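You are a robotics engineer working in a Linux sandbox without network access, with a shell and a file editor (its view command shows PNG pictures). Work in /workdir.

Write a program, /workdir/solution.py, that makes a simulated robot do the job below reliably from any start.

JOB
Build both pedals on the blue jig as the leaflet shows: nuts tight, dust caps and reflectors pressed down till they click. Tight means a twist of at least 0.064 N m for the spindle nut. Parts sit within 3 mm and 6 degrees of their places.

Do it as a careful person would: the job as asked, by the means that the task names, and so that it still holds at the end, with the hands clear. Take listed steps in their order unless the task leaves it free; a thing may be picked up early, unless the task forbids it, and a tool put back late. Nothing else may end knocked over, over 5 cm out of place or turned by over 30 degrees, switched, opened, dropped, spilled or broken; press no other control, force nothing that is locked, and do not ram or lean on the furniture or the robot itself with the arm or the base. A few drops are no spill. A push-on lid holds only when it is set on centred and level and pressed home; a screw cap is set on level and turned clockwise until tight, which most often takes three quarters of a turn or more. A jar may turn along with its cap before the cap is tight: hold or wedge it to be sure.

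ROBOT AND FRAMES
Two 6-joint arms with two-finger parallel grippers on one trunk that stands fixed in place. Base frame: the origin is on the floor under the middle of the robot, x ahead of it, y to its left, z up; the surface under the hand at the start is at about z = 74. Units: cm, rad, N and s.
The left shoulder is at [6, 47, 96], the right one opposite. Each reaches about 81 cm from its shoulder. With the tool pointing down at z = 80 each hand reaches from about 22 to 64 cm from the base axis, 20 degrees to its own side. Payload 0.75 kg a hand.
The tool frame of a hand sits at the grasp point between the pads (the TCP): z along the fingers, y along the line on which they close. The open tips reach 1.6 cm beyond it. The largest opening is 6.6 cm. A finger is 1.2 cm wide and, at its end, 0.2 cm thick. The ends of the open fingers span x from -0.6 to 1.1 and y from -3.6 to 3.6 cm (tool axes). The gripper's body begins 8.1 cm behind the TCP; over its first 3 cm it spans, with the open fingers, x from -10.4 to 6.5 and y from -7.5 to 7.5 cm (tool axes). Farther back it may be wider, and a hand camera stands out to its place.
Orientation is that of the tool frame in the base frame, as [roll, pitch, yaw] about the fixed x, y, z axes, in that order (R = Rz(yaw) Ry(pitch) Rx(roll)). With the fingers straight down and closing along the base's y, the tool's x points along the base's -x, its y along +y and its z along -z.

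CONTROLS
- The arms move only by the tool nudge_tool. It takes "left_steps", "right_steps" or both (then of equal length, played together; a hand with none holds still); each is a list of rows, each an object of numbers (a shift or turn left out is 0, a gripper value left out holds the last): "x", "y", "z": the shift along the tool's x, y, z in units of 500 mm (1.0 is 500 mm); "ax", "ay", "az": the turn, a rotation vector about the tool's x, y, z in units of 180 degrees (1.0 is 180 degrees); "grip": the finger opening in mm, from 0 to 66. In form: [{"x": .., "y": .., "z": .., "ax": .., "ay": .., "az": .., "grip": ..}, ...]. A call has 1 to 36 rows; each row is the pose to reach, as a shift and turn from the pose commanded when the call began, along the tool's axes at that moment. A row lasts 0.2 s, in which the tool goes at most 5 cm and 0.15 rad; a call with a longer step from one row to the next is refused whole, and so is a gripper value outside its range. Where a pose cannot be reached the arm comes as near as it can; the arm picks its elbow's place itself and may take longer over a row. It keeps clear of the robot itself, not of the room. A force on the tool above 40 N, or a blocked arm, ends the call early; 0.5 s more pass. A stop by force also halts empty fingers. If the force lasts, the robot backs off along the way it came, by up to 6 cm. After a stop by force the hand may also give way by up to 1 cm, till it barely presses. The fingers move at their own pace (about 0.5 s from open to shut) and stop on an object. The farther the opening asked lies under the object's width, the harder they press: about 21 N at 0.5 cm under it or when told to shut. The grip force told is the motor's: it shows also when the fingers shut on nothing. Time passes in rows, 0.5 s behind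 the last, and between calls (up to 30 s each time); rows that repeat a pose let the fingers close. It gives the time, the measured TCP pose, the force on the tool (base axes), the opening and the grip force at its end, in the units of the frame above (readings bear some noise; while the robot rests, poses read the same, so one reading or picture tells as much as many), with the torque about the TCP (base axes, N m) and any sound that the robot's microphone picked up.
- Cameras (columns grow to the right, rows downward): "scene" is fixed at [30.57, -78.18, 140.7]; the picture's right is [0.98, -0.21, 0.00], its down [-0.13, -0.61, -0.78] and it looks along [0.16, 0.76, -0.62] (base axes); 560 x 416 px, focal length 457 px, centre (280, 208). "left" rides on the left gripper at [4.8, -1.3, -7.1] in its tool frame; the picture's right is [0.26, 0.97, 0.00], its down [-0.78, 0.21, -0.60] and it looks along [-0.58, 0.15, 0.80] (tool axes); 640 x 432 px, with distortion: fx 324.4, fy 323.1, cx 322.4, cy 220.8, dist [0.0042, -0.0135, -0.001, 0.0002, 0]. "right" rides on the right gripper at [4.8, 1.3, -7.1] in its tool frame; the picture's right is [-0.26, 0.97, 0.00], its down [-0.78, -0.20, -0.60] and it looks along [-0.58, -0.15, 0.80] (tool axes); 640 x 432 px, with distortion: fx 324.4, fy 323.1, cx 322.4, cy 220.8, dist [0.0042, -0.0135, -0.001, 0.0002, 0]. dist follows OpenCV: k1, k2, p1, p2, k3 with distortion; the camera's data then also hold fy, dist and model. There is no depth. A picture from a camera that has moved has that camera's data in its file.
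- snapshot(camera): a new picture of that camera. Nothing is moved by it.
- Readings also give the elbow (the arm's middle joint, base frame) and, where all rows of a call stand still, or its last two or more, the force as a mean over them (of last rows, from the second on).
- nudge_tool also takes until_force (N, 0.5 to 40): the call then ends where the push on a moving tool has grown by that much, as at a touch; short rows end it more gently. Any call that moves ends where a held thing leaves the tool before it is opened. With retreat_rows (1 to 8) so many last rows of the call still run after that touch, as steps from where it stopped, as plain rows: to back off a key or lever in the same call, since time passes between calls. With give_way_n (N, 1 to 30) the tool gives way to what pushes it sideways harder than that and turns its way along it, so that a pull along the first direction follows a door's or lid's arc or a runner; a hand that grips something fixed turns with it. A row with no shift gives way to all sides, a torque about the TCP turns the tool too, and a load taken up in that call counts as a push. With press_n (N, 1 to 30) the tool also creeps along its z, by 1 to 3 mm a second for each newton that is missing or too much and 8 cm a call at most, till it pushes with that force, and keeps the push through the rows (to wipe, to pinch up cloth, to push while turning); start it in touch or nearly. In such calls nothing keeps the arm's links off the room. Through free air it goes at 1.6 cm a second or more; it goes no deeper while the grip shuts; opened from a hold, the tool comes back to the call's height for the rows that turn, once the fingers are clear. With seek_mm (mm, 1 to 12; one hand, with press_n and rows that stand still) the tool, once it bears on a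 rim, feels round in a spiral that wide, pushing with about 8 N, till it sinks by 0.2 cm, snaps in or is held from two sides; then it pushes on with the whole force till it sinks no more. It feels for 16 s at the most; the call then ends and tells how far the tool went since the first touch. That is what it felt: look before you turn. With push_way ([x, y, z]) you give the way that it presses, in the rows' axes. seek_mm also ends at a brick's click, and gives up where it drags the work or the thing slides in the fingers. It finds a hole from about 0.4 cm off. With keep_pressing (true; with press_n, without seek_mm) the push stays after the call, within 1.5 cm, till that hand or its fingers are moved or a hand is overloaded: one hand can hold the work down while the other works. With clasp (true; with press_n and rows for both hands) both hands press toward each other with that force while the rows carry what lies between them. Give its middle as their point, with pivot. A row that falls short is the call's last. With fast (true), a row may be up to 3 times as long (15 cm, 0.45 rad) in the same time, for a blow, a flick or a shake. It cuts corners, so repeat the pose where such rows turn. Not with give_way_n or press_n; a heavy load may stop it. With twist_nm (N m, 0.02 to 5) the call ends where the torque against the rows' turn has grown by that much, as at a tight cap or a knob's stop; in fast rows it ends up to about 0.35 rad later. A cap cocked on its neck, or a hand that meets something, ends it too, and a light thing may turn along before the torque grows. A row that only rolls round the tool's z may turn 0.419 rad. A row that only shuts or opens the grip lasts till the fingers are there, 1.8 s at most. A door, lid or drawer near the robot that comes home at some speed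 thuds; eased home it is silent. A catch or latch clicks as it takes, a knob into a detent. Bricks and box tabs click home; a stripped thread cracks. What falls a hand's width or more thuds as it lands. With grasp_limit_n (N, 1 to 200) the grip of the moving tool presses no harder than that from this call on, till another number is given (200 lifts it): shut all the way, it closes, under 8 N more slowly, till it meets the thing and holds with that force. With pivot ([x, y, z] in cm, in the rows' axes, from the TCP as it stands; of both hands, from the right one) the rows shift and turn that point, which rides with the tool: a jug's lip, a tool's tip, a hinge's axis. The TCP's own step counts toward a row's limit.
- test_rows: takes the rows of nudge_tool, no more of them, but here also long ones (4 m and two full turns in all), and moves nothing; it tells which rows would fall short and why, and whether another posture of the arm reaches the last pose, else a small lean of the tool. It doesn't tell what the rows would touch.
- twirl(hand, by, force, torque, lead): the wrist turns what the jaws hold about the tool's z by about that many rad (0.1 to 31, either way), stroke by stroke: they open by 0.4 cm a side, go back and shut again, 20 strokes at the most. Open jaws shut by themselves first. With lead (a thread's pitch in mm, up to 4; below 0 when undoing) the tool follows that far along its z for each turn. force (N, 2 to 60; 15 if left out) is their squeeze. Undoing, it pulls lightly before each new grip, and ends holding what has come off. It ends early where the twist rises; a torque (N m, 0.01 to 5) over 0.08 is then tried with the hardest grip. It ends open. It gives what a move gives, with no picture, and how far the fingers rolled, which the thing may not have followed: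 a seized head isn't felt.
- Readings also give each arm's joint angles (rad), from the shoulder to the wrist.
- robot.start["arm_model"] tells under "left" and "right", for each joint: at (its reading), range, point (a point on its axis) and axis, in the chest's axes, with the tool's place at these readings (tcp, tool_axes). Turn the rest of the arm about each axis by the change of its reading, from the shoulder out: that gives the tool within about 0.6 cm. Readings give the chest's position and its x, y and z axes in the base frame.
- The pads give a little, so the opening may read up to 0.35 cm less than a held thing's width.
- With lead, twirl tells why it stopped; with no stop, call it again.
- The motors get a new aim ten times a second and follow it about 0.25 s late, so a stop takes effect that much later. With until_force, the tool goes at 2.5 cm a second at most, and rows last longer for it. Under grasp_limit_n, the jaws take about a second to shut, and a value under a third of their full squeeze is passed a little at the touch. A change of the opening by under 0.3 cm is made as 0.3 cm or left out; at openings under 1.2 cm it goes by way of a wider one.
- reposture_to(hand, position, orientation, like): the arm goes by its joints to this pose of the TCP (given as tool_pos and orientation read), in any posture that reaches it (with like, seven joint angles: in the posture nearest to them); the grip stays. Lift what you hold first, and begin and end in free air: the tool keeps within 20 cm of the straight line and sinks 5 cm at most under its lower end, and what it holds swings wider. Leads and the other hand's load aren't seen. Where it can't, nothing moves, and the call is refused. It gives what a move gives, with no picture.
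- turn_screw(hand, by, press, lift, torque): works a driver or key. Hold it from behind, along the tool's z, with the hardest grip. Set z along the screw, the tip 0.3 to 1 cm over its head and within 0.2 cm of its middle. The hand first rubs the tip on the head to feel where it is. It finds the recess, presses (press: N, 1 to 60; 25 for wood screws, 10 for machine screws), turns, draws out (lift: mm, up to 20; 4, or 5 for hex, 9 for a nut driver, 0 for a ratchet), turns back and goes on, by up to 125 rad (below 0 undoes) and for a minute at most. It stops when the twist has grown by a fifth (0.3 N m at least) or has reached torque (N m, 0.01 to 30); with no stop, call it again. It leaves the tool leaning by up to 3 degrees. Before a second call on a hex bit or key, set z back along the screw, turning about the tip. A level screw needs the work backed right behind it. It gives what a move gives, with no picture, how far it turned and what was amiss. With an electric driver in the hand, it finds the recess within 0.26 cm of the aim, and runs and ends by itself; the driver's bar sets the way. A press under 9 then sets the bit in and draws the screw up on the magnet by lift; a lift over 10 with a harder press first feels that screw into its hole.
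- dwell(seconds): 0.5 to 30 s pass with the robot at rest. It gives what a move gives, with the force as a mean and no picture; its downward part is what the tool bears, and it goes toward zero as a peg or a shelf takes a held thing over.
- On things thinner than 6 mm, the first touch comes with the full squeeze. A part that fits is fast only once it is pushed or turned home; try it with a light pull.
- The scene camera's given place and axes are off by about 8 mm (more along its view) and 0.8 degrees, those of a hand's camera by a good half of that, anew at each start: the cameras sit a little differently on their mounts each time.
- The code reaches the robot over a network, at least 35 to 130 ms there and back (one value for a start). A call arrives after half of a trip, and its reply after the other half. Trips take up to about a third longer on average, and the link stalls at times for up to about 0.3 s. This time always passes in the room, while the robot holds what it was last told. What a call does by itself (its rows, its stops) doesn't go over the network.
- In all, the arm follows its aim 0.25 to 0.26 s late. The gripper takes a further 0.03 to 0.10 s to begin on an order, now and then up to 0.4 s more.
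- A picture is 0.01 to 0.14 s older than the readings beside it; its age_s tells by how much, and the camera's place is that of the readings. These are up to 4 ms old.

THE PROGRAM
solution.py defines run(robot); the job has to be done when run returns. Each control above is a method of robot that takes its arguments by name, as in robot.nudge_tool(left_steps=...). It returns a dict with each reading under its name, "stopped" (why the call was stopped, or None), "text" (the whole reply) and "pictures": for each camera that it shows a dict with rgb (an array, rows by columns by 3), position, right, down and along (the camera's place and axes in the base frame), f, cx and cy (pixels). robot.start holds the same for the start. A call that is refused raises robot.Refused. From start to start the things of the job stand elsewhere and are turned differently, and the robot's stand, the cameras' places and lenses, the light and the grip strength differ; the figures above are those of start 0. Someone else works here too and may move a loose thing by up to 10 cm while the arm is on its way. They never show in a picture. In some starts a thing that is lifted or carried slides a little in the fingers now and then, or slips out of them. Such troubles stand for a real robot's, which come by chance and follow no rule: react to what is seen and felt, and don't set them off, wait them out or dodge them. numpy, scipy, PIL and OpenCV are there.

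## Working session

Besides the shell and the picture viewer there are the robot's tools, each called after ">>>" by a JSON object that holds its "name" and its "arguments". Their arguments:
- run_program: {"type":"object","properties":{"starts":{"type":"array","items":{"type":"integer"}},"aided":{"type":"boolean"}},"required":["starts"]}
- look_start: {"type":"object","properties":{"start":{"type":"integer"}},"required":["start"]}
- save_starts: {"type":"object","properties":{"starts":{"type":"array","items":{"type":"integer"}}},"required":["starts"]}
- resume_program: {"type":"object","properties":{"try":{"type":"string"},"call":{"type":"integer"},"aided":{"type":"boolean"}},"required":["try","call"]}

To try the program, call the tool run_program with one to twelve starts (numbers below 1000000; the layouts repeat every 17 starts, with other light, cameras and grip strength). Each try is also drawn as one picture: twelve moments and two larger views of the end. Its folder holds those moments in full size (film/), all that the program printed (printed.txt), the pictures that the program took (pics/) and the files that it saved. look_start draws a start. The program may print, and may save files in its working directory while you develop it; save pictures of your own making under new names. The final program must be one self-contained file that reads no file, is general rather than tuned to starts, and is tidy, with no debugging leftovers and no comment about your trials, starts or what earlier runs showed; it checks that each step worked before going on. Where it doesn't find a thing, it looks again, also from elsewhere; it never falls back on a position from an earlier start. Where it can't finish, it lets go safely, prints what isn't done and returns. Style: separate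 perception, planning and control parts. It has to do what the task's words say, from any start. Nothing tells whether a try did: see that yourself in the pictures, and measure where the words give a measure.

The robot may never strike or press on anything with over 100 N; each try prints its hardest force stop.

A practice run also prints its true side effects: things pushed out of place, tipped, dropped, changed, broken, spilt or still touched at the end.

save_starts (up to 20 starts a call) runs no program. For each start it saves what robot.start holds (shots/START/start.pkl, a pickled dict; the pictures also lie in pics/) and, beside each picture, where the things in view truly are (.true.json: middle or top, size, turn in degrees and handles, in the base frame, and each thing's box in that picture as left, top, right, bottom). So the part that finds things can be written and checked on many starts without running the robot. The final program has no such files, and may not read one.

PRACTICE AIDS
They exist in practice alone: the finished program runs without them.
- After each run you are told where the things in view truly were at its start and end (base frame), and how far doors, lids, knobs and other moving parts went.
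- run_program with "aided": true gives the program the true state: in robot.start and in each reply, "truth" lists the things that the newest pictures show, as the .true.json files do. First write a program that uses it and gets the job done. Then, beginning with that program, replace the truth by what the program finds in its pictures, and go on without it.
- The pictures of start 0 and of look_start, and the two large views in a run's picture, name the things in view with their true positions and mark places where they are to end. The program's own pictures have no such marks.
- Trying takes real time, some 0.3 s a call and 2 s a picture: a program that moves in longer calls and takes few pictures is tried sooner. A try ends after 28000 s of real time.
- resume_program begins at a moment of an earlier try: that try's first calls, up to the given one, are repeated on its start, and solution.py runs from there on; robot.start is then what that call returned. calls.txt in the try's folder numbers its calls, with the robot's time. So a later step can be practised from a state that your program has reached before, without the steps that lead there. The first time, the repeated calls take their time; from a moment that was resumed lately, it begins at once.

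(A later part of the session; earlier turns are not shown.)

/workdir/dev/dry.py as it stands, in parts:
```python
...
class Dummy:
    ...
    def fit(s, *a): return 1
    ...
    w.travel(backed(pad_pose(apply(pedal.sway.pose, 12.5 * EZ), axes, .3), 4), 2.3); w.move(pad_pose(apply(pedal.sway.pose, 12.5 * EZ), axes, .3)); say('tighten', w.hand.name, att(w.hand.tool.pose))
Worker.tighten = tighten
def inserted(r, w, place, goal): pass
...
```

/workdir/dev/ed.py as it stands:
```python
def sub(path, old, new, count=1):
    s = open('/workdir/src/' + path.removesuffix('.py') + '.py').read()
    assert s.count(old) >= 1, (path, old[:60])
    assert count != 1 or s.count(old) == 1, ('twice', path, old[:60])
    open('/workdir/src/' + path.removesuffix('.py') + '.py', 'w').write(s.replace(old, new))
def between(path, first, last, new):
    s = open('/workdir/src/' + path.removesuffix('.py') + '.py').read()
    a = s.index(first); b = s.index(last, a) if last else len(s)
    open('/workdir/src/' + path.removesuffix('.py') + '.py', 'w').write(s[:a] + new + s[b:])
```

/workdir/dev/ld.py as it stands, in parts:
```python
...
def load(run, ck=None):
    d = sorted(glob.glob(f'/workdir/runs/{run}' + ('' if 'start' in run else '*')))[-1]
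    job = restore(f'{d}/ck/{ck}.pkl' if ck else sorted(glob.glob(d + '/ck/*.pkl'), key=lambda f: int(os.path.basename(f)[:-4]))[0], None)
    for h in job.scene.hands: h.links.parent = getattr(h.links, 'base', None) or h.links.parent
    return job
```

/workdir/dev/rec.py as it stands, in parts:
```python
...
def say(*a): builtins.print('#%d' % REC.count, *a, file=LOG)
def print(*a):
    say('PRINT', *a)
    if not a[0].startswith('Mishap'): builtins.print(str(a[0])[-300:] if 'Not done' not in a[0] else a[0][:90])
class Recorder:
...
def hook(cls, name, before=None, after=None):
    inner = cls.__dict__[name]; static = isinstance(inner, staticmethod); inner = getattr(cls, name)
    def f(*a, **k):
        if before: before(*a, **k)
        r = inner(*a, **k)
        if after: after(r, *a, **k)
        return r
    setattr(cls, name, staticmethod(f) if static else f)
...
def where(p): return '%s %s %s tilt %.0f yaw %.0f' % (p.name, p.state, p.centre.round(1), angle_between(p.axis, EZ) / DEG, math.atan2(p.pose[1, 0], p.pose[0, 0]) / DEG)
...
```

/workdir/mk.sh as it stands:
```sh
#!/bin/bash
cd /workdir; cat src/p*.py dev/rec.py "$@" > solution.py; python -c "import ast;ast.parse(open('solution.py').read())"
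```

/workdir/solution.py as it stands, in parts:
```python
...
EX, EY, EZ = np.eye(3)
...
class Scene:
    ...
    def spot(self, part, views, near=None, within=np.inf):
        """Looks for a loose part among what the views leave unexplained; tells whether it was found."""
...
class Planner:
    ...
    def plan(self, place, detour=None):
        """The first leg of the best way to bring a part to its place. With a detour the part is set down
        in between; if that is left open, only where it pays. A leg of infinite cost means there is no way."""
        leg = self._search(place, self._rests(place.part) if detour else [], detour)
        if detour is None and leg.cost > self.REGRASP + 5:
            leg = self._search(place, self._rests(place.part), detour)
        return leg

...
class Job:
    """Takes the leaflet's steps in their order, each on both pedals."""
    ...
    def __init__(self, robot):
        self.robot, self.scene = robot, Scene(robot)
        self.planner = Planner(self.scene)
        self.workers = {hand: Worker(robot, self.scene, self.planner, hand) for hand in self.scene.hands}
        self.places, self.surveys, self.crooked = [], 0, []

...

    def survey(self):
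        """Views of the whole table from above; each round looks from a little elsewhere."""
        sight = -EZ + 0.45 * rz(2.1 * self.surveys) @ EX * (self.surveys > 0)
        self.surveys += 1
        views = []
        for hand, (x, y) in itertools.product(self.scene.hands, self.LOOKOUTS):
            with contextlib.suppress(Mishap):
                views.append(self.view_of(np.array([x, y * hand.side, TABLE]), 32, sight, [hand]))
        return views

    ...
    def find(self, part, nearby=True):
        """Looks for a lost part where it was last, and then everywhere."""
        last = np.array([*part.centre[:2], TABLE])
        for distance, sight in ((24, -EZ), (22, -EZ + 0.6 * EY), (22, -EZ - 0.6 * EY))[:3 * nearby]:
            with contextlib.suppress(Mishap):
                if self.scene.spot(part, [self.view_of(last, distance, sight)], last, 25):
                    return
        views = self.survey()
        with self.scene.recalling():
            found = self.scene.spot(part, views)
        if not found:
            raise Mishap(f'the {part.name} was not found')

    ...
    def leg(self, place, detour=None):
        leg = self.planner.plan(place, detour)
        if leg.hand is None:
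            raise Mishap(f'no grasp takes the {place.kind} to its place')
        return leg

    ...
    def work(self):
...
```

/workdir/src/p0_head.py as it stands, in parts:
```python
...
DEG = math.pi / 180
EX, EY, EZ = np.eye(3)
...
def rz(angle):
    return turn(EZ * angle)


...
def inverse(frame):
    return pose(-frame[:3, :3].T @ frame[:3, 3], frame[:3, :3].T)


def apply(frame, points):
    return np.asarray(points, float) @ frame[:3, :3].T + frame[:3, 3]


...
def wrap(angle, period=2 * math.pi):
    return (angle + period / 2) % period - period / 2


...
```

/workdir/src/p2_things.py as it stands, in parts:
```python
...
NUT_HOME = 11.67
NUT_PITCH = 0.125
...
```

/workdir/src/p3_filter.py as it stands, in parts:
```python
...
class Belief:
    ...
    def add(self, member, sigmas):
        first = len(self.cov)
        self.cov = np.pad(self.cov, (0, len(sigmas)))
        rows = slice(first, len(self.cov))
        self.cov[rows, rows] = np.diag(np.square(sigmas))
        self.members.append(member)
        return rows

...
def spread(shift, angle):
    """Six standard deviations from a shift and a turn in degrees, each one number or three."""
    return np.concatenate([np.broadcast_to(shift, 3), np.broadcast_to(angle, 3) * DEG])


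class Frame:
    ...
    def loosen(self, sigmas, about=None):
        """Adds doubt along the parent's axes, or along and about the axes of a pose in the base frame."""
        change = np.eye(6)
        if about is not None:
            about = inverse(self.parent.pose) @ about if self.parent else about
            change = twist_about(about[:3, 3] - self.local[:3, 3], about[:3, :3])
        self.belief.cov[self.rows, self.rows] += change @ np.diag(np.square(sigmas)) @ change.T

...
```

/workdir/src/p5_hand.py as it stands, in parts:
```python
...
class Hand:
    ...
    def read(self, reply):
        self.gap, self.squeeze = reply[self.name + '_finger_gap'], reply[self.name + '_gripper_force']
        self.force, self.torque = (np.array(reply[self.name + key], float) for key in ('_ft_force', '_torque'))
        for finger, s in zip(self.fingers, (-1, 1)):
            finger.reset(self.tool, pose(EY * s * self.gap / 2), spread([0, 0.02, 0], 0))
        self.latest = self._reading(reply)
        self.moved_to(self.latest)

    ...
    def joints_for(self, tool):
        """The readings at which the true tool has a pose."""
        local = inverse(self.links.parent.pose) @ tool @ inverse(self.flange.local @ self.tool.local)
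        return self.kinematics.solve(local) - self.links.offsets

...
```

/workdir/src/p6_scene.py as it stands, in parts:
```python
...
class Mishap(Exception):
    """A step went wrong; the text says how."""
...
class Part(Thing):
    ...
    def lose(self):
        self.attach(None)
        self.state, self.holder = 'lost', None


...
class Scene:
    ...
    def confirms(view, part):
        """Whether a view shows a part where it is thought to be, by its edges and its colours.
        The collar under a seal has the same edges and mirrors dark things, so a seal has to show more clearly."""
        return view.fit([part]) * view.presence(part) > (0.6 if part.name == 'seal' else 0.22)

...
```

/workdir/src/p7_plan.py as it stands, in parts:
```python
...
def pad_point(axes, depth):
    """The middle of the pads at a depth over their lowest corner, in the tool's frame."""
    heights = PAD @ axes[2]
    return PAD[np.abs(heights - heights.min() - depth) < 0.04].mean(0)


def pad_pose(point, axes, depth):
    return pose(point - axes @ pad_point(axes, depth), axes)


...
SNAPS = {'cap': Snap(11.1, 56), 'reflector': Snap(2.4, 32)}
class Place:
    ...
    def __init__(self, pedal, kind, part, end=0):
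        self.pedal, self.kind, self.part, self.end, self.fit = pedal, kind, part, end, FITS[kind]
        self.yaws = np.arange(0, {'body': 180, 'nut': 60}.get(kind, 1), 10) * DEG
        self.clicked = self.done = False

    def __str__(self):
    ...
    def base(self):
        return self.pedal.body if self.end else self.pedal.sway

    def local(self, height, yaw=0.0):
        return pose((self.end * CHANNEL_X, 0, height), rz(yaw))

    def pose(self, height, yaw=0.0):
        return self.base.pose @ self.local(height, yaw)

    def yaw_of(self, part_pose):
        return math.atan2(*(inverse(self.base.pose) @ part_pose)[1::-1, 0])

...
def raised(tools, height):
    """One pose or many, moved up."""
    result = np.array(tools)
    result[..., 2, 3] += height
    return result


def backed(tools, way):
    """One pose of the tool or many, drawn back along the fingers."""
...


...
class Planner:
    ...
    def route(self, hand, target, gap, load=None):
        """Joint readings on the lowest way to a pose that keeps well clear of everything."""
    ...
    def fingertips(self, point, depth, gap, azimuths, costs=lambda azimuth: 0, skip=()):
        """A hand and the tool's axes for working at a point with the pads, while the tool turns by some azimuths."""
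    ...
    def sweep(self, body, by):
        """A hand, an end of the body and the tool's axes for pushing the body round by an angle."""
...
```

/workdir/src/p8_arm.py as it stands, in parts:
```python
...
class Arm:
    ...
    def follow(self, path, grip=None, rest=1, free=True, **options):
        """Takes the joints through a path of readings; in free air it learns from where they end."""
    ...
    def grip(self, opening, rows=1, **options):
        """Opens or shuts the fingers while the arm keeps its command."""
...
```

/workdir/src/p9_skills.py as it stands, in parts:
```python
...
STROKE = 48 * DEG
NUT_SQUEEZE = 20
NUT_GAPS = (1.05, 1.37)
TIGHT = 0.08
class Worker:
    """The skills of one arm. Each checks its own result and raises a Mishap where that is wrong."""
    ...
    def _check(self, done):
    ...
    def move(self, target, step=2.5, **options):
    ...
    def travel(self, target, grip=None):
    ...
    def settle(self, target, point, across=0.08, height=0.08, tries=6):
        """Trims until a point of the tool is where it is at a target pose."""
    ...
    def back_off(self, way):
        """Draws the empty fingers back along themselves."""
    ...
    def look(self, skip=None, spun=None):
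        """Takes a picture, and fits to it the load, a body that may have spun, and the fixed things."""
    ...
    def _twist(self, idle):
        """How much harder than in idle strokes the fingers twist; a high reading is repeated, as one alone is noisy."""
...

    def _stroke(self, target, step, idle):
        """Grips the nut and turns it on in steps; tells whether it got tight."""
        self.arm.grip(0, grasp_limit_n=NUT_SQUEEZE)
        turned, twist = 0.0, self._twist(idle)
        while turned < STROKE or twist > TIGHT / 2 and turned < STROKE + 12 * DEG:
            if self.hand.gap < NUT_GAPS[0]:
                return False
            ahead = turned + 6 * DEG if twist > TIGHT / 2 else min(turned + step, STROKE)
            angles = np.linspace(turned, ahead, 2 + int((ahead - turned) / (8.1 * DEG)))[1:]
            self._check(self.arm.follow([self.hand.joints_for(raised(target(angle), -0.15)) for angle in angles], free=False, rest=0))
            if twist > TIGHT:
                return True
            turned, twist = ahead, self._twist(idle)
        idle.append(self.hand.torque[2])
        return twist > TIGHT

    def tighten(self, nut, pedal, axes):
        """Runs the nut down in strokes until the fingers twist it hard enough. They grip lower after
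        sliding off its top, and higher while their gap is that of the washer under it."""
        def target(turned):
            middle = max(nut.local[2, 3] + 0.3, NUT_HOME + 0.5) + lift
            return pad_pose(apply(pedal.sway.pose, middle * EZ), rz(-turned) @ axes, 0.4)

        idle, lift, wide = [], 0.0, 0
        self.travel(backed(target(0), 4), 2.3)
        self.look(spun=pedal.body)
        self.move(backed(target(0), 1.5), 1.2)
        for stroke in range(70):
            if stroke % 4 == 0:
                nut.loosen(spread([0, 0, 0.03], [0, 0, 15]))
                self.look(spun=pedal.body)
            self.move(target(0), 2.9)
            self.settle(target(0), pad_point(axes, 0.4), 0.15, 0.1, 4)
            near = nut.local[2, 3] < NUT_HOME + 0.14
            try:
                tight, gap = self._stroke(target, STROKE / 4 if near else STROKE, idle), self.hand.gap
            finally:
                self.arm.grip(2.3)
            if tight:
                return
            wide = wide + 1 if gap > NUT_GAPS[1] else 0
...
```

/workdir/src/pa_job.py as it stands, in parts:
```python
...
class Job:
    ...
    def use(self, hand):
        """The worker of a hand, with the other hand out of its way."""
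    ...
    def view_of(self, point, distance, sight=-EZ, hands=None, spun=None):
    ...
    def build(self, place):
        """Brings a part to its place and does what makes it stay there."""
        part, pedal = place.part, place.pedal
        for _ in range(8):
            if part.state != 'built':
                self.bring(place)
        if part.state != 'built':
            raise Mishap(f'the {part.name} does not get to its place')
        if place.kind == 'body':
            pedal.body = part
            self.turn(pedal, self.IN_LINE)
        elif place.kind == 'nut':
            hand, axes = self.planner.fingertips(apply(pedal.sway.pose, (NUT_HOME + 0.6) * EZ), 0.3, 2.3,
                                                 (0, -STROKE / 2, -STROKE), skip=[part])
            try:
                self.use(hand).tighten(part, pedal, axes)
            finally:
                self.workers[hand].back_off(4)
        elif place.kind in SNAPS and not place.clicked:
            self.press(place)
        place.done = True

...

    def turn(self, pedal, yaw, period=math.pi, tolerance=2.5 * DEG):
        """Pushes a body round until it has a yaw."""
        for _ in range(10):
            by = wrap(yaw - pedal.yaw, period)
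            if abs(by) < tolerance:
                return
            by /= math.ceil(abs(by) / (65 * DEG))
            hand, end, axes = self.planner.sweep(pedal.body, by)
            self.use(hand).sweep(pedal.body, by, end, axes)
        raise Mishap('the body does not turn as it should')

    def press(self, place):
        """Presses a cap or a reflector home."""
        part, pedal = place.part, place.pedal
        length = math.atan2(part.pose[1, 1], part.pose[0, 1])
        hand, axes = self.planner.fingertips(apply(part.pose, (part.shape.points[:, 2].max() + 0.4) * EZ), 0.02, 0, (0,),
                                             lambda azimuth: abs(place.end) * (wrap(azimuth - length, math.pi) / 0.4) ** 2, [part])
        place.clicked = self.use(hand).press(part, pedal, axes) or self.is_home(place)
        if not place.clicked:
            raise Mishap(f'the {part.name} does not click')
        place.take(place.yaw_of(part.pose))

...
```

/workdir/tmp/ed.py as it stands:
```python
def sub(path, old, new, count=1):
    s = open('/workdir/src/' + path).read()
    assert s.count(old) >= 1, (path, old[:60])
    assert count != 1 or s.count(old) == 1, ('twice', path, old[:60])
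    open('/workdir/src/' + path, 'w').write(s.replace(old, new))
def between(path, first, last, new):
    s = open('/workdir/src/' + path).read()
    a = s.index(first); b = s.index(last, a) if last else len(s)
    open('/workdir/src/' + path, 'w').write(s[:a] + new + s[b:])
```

```bash
cd /workdir; for r in 041_start1{02,07,09,11}; do echo $r; awk '/== BUILD/{c=0} /TIGHTEN/{c=1; printf "\n T:"} /== BUILD.*cap t/{printf "\n cap:"; c=2; n=0} c&&/track body/{if (c==1 || n++<1) printf " %s:%s", $4, $NF}' runs/$r/log.txt; echo; done
```

```text
041_start102

 T: 0.90/562:-86 0.87/688:-86 0.79/594:-95 0.78/602:-96 0.75/705:-102 0.77/685:-103 0.75/725:-103 0.79/720:-110 0.84/700:-115 0.83/683:-116 0.84/713:-118 0.86/722:-119
 T: 0.80/402:90 0.73/479:90 0.83/757:89 0.83/763:82 0.82/706:77 0.84/687:76 0.86/674:76 0.82/678:66 0.82/673:64 0.82/682:51 0.84/593:47
 cap: 0.87/77:-126
 cap: 0.85/112:45
041_start107

 T: 0.86/590:90 0.84/700:90 0.78/670:78 0.77/671:77 0.74/710:72 0.74/719:70 0.77/741:76 0.75/739:72 0.83/721:71 0.81/731:65 0.85/795:57 0.83/813:51
 T: 0.81/382:89 0.75/485:90 0.78/733:84 0.81/727:86 0.85/776:91 0.85/743:87 0.85/768:84 0.84/763:79 0.84/701:72 0.84/717:67 0.83/721:66 0.73/685:56
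 cap: 0.82/58:52
 cap: 0.83/265:39
041_start109

 T: 0.85/495:91 0.78/604:91 0.68/537:82 0.72/611:76 0.69/611:72 0.72/668:68 0.70/670:64 0.73/667:58 0.74/703:55 0.74/755:51 0.73/776:49
 T: 0.73/397:90 0.71/485:90 0.78/822:86 0.78/823:85 0.78/821:81 0.78/743:77 0.75/762:75 0.78/747:70 0.74/743:70 0.74/755:67 0.75/703:66
 cap: 0.72/25:41
 cap: 0.83/85:67
041_start111

 T: 0.86/569:90 0.84/651:90 0.75/592:84 0.72/602:84 0.72/600:84 0.72/611:84 0.73/603:84 0.71/612:84 0.75/616:84 0.77/698:75
 T: 0.78/330:88 0.67/399:88 0.83/615:70 0.79/572:53 0.70/462:35 0.65/378:23 0.74/228:5 0.75/427:-9 0.70/463:-26 0.80/557:-43
 cap: 0.77/541:62
 cap: 0.74/538:63
 cap:
 cap:
 cap:
 cap:
 cap: 0.79/69:-57
```

```bash
cd /workdir/dev; python - <<'EOF'
from ed import *
between('p9_skills', "    def _stroke(self, target, step, idle):", None, '''    def _stroke(self, target, step, idle):
        """Grips the nut and turns it on in steps, small ones once it resists; tells whether it got tight."""
        done, turned = self.arm.grip(0, grasp_limit_n=NUT_SQUEEZE), 0.0
        while self.hand.gap > NUT_GAPS[0]:
            self._check(done)
            twist = self._twist(idle)
            resists = twist > TIGHT / 2
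            if twist < TIGHT and turned >= STROKE + 12 * DEG * resists:
                idle += [] if resists else [self.hand.torque[2]]
                break
            ahead = turned + 6 * DEG if resists else min(turned + step, STROKE)
            angles = np.linspace(turned, ahead, 2 + int((ahead - turned) / (8.1 * DEG)))[1:]
            done = self.arm.follow([self.hand.joints_for(raised(target(angle), -0.15)) for angle in angles], free=False, rest=0)
            if twist >= TIGHT and turned > 0:
                return True
            turned = ahead
        return False

    def tighten(self, nut, pedal, axes, idle):
        """Runs the nut down in strokes until the fingers twist it hard enough; idle gathers the twist of free strokes.
        The fingers grip lower after sliding off the nut, and higher while their gap is that of the washer under it."""
        def target(turned):
            middle = max(nut.local[2, 3] + 0.3, NUT_HOME + 0.5) + lift
            return pad_pose(apply(pedal.sway.pose, middle * EZ), rz(-turned) @ axes, 0.4)

        lift, wide, missed = 0.0, 0, 0
        self.travel(backed(target(0), 4), 2.3)
        self.look(spun=pedal.body)
        self.move(backed(target(0), 1.5), 1.2)
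        for stroke in range(70):
            if stroke % 4 == 0 or missed:
                nut.loosen(spread([0, 0, 0.03], [0, 0, 15]))
                view = self.look(spun=pedal.body)
                if missed > 2 and not self.scene.confirms(view, nut):
                    nut.lose()
                    raise Mishap('the nut has come off')
            self.move(target(0), 2.9)
            self.settle(target(0), pad_point(axes, 0.4), 0.15, 0.1, 4)
            near = nut.local[2, 3] < NUT_HOME + 0.14
            try:
                tight, gap = self._stroke(target, STROKE / 4 if near else STROKE, idle), self.hand.gap
            finally:
                self.arm.grip(2.3)
            if tight:
                return
            wide, missed = (wide + 1) * (gap > NUT_GAPS[1]), (missed + 1) * (gap < NUT_GAPS[0])
            lift = np.clip(lift + 0.05 * (wide > 3) - 0.08 * (missed > 0), -0.3, 0.2)
            if not missed:
                closing = (inverse(pedal.sway.pose) @ self.hand.tool.pose)[:2, 1]
                nut.local = pose(max(nut.local[2, 3] - NUT_PITCH / 6, NUT_HOME) * EZ, rz(math.atan2(*closing[::-1])))
        raise Mishap('the nut does not get tight')

''')
sub('p7_plan', "        self.clicked = self.done = False\n", "        self.clicked, self.wrench, self.done = False, None, False\n")
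between('pa_job', "            self.turn(pedal, self.IN_LINE)\n        elif place.kind == 'nut':", "        elif place.kind in SNAPS", '''            self.turn(pedal, self.IN_LINE, math.pi, 10 * DEG)
        elif place.kind == 'nut':
            self.tighten(place)
''')
between('pa_job', "    def turn(self, pedal, yaw", "    def press(self, place):", '''    def turn(self, pedal, yaw, period, tolerance):
        """Pushes a body round until it has a yaw; each push goes farther by what the last one that way fell short."""
        short = {1: 0.0, -1: 0.0}
        for _ in range(10):
            before = pedal.yaw
            by = wrap(yaw - before, period)
            if abs(by) < tolerance:
                return
            way = int(np.sign(by))
            by = by / math.ceil(abs(by) / (65 * DEG)) + way * short[way]
            hand, end, axes = self.planner.sweep(pedal.body, by)
            self.use(hand).sweep(pedal.body, by, end, axes)
            short[way] = np.clip(way * wrap(before + by - pedal.yaw), -4 * DEG, 10 * DEG)
        raise Mishap('the body does not turn as it should')

    def tighten(self, place):
        """Screws a nut tight. All tries hold the tool the same way, so that their twists compare."""
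        pedal = place.pedal
        place.wrench = place.wrench or (*self.planner.fingertips(
            apply(pedal.sway.pose, (NUT_HOME + 0.6) * EZ), 0.3, 2.3, (0, -STROKE / 2, -STROKE), skip=[place.part]), [])
        hand, axes, idle = place.wrench
        try:
            self.use(hand).tighten(place.part, pedal, axes, idle)
        finally:
            self.workers[hand].back_off(4)
        with contextlib.suppress(Mishap):
            self.view_of(pedal.body.centre, 20, hands=[hand], spun=pedal.body)

''')
sub('pa_job', "        self.turn(pedal, self.IN_LINE)\n", "        self.turn(pedal, self.IN_LINE, math.pi, 2.5 * DEG)\n")
EOF
sed -n '/def bring(self/,/def bring_forward/p' /workdir/src/pa_job.py
```

```text
    def bring(self, place, detour=None):
        """Takes a part one leg nearer to its place."""
        part = place.part
        if part.state != 'held':
            for lost in self.scene.parts:
                if lost.state == 'lost' and lost is not part and lost.position.any():
                    with contextlib.suppress(Mishap):
                        self.find(lost)
            if part.state == 'lost':
                if self.sits(place):
                    return
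                self.find(part, part.position.any())
            self.make_way(place)
            leg = self.leg(place, detour)
            self.use(leg.hand).inspect(part, leg.grasp)
            leg = self.leg(place, detour)
            self.use(leg.hand).pick(part, leg.grasp)
        leg = self.leg(place, detour)
        if leg.final:
            self.use(leg.hand).insert(place, leg.target)
        else:
            self.use(leg.hand).set_down(leg.target)

    def bring_forward(self, place):
```

```bash
cd /workdir; cat > dev/tq.py <<'EOF'
"""tq.py RUN: twist about the TCP and about the nut's axis"""
import sys, pickle, glob, re, numpy as np
exec(''.join(open(f).read() for f in sorted(glob.glob('/workdir/src/p*.py'))))
np.set_printoptions(suppress=True, precision=0, linewidth=200)
for d in sorted(glob.glob(f'/workdir/runs/{sys.argv[1]}*')):
    calls = {}; f = open(d + '/calls.pkl', 'rb')
    while True:
        try: c = pickle.load(f); calls[c[0]] = c
        except EOFError: break
    groups = []
    for l in open(d + '/log.txt'):
        t = l.split()
        if len(t) > 2 and t[1] == 'TIGHTEN': groups.append((t[2], [], [])); cur = []
        if len(t) > 2 and t[1] == 'twist': cur.append(int(t[0][1:]))
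        if len(t) > 2 and t[1] == 'stroke': groups[-1][1].append(cur); groups[-1][2].append(t[2]); cur = []
    for h, strokes, res in groups:
        def both(n):
            r = calls[n][3]; R = Rotation.from_euler('xyz', r[h + '_orientation']).as_matrix(); p = R @ pad_point(R, .4) / 100
            tz = r[h + '_torque'][2]; return 1000 * np.array([tz, tz - np.cross(p, r[h + '_ft_force'])[2], np.hypot(*r[h + '_ft_force'][:2]) / 1000, p[:2] @ p[:2] * 100])
        if len(strokes) < 10: continue
        ends = np.array([both(s[-1]) for s in strokes[:-1]]); base = np.median(ends, axis=0)
        mids = np.array([both(n) for s in strokes[:-1] for n in s[1:-1]] or [base])
        print(d[-3:], h, res[-1], 'base', base[:2], 'sd', ends.std(0)[:2], 'mid', mids.mean(0)[:2] - base[:2], mids.std(0)[:2], 'last', *[(both(n) - base * [1, 1, 0, 0])[:3] for n in strokes[-1][-3:]])
EOF
python dev/tq.py 041; python dev/tq.py 040
```

```text
102 left tight base [40. 45.] sd [22. 23.] mid [-25. -27.] [20. 21.] last [30. 31.  5.] [70. 66.  1.] [170. 176.   5.]
102 right tight base [30. 33.] sd [22. 23.] mid [-11.  -7.] [26. 30.] last [70. 66.  6.] [40. 38.  6.] [100. 102.   7.]
107 left tight base [20. 32.] sd [17. 17.] mid [ -7. -15.] [20. 21.] last [  0. -10.   3.] [70. 60.  3.] [130. 128.   5.]
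107 right tight base [30. 36.] sd [18. 18.] mid [-16. -18.] [24. 26.] last [20. 11.  4.] [-20. -23.   7.] [120. 123.   6.]
109 left tight base [20. 28.] sd [17. 17.] mid [-12. -14.] [18. 21.] last [-30. -37.   5.] [40. 36.  7.] [100.  97.   4.]
109 right tight base [30. 33.] sd [21. 21.] mid [-8. -5.] [21. 20.] last [-20. -25.   6.] [70. 71.  6.] [90. 93.  5.]
110 right free base [50. 67.] sd [19. 19.] mid [-12. -22.] [13. 17.] last [-30. -41.   6.] [-10. -12.   7.] [-30. -26.   7.]
110 right free base [180. 193.] sd [40. 42.] mid [-104. -112.] [82. 86.] last [-160. -166.    6.] [20. 17.  4.] [30. 36.  6.]
110 right tight base [180. 195.] sd [36. 38.] mid [-105. -114.] [85. 89.] last [-180. -194.    3.] [-120. -132.    6.] [90. 84.  4.]
110 right tight base [20. 29.] sd [20. 20.] mid [ 0. -7.] [24. 26.] last [30. 25.  5.] [20. 13.  3.] [90. 87.  3.]
111 left tight base [30. 39.] sd [18. 18.] mid [-11. -17.] [21. 23.] last [-20. -28.   5.] [20. 16.  6.] [100.  99.   5.]
111 right tight base [30. 31.] sd [19. 19.] mid [-15. -10.] [15. 18.] last [30. 38.  7.] [-10. -12.   6.] [70. 73.  4.]
rt0 left tight base [40. 47.] sd [16. 16.] mid [0. 0.] [0. 0.] last [30. 24.  5.] [30. 24.  5.] [80. 75.  4.]
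rt1 left tight base [30. 41.] sd [20. 20.] mid [-19. -26.] [22. 23.] last [20. 11.  3.] [60. 57.  5.] [110. 109.   6.]
rt1 right lost base [40. 52.] sd [17. 17.] mid [-18. -25.] [22. 24.] last [-40. -51.   3.] [20. 13.  8.] [-30. -30.   7.]
rt1 right tight base [50. 60.] sd [19. 21.] mid [-20. -25.] [24. 26.] last [-60. -71.   6.] [10.  4.  7.] [50. 48.  6.]
rt3 left tight base [35. 49.] sd [24. 25.] mid [-18. -31.] [27. 30.] last [-15. -32.   8.] [55. 39.  7.] [105.  88.   5.]
rt3 right tight base [40. 52.] sd [20. 20.] mid [-17. -27.] [27. 29.] last [70. 55.  6.] [60. 48.  5.] [110.  99.   1.]
rt9 left tight base [40. 52.] sd [21. 22.] mid [-13. -23.] [23. 23.] last [-10. -16.   5.] [30. 25.  4.] [100.  97.   4.]
rt9 right tight base [20. 21.] sd [16. 17.] mid [0. 0.] [0. 0.] last [-80. -94.   5.] [90. 91.  5.]
```

```bash
cd /workdir/dev; python - <<'EOF'
from ed import *
sub('pa_job', "self.places, self.surveys, self.crooked = [], 0, []", "self.places, self.crooked, self.searches = [], [], collections.Counter()")
sub('pa_job', '''    def survey(self):
        """Views of the whole table from above; each round looks from a little elsewhere."""
        sight = -EZ + 0.45 * rz(2.1 * self.surveys) @ EX * (self.surveys > 0)
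        self.surveys += 1
        views = []
''', '''    def next_sight(self, subject):
        """A line of sight from above; each look for the same subject comes from elsewhere."""
        count = self.searches[subject]
        self.searches[subject] += 1
        return -EZ + 0.5 * (count % 4 > 0) * rz(1.9 * count) @ EX

    def survey(self):
        """Views of the whole table."""
        sight, views = self.next_sight('table'), []
''')
sub('pa_job', '''        for distance, sight in ((24, -EZ), (22, -EZ + 0.6 * EY), (22, -EZ - 0.6 * EY))[:3 * nearby]:
            with contextlib.suppress(Mishap):
                if self.scene.spot(part, [self.view_of(last, distance, sight)], last, 25):
''', '''        for _ in range(3 * nearby):
            with contextlib.suppress(Mishap):
                if self.scene.spot(part, [self.view_of(last, 23, self.next_sight(part))], last, 25):
''')
sub('pa_job', '''        leg = self.planner.plan(place, detour)
        if leg.hand is None:
''', '''        """The next leg of a part's way. A loose part that allows no grasp may have been seen wrongly."""
        leg = self.planner.plan(place, detour)
        if leg.hand is None:
            if place.part.parent is None:
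                place.part.lose()
''')
EOF
cd /workdir; cat > tmp/mem.py <<'EOF'
import sys, glob, pickle, copy, cv2, os, resource, time
RUN='/workdir/runs/041_start102'; os.chdir('/workdir/tmp/re')
src = open(RUN + '/solution.py').read() if 'old' in sys.argv else ''.join(open(f).read() for f in sorted(glob.glob('/workdir/src/p*.py')) + ['/workdir/dev/rec.py'])
exec(compile(src, 'solution.py', 'exec'))
builtins.print('import', resource.getrusage(0).ru_maxrss // 1024, time.process_time())
calls = {}; f = open(RUN + '/calls.pkl', 'rb')
for _ in range(30): c = pickle.load(f); calls[c[0]] = c
pngs = sorted((p for p in glob.glob(RUN + '/pics/*.png') if not os.path.basename(p).startswith('000')), key=lambda p: int(os.path.basename(p).split('_')[0]))
shots = dict(zip([n for n, c in calls.items() if c[1] == 'snapshot'], pngs))
class Replay:
    class Refused(Exception): pass
    start = pickle.load(open('/workdir/shots/102/start.pkl', 'rb'))
    def __getattr__(s, name):
        def call(**kw):
            n = REC.count + 1
            if n > 27: raise Halt
            r = copy.deepcopy(calls[n][3])
            for p in r['pictures'].values(): p['rgb'] = cv2.imread(shots[n])[..., ::-1].copy()
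            return r
        return call
REC = Recorder(Replay()); job = Job(REC)
try: job.work()
except Halt: pass
builtins.print('peak MB', resource.getrusage(0).ru_maxrss // 1024, time.process_time(), [where(p) for p in job.scene.parts if p.name in ('cap', 'body')])
EOF
```

```text
(no output)
```

>>> {"name": "save_starts", "arguments": {"starts": [102]}}

```text
shots/102: start.pkl, pics/000_scene.true.json, pics/000_right.true.json, pics/000_left.true.json
```

```bash
cd /workdir; python tmp/mem.py old | cut -c1-400; python tmp/mem.py | cut -c1-400; env | grep -i "thread"; nproc
```

```text
import 83 0.623965584
peak MB 465 26.564788989 ['body free [55.3 38.3 79.8] tilt 0 yaw 14', 'cap free [ 54.2 -42.   75. ] tilt 0 yaw 2', 'body free [43.5 -5.1 78.4] tilt 0 yaw 61', 'cap free [45.  44.2 75. ] tilt 0 yaw -1']
import 83 0.605600787
peak MB 226 26.14757619 ['body free [55.3 38.3 79.7] tilt 0 yaw 14', 'cap free [ 54.2 -42.   75. ] tilt 0 yaw 2', 'body free [43.5 -5.1 78.3] tilt 0 yaw 61', 'cap free [45.  44.2 75. ] tilt 0 yaw -1']
2
```

```bash
cd /workdir; cat > dev/drop.py <<'EOF'
def prepare(job):
    """practice of the recovery: one pedal, each part let go once on its way, no tightening"""
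    seed = int(abs(job.robot.start['left_tool_pos'][0] * 1e4 + job.robot.start['pictures']['left']['f'] * 1e3)); rng = np.random.default_rng(seed); side = 1 if seed % 2 else -1
    dropped = set()
    def one_side(r, j): j.places = [p for p in j.places if p.pedal.side == side]
    hook(Job, 'explore', after=one_side)
    Job.tighten = lambda j, place: None
    inner = Worker.insert
    def insert(w, place, goal):
        if place.part not in dropped and place.end != -1:
            dropped.add(place.part); part = place.part
            path = w.planner.route(w.hand, place.pose(place.fit.entry + 1.6, place.yaw_of(goal)) @ inverse(part.local), w.hand.gap, part)
            k = int(rng.integers(1, max(2, len(path) - 2)))
            w.arm.follow(path[:k]); w.arm.follow(path[k:k + 2], grip=part.grasp.width + 1); w.arm.grip(0)
            say('DROP', where(part), k, len(path)); w._check(False)
        inner(w, place, goal)
    Worker.insert = insert
    def stop(*a):
        if REC.clock > 1500: raise Halt
    hook(Job, 'build', before=stop); hook(Job, 'find', before=stop)
EOF
./mk.sh dev/drop.py; sed -i 's/^Worker.tighten = tighten/Worker.tighten = lambda w, nut, pedal, axes, idle: tighten(w, nut, pedal, axes)\nPlace.wrench = None\njob.searches = collections.Counter()/' dev/dry.py; python dev/dry.py 3 | tail -n 3
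```

```text
Both pedals are built.
```

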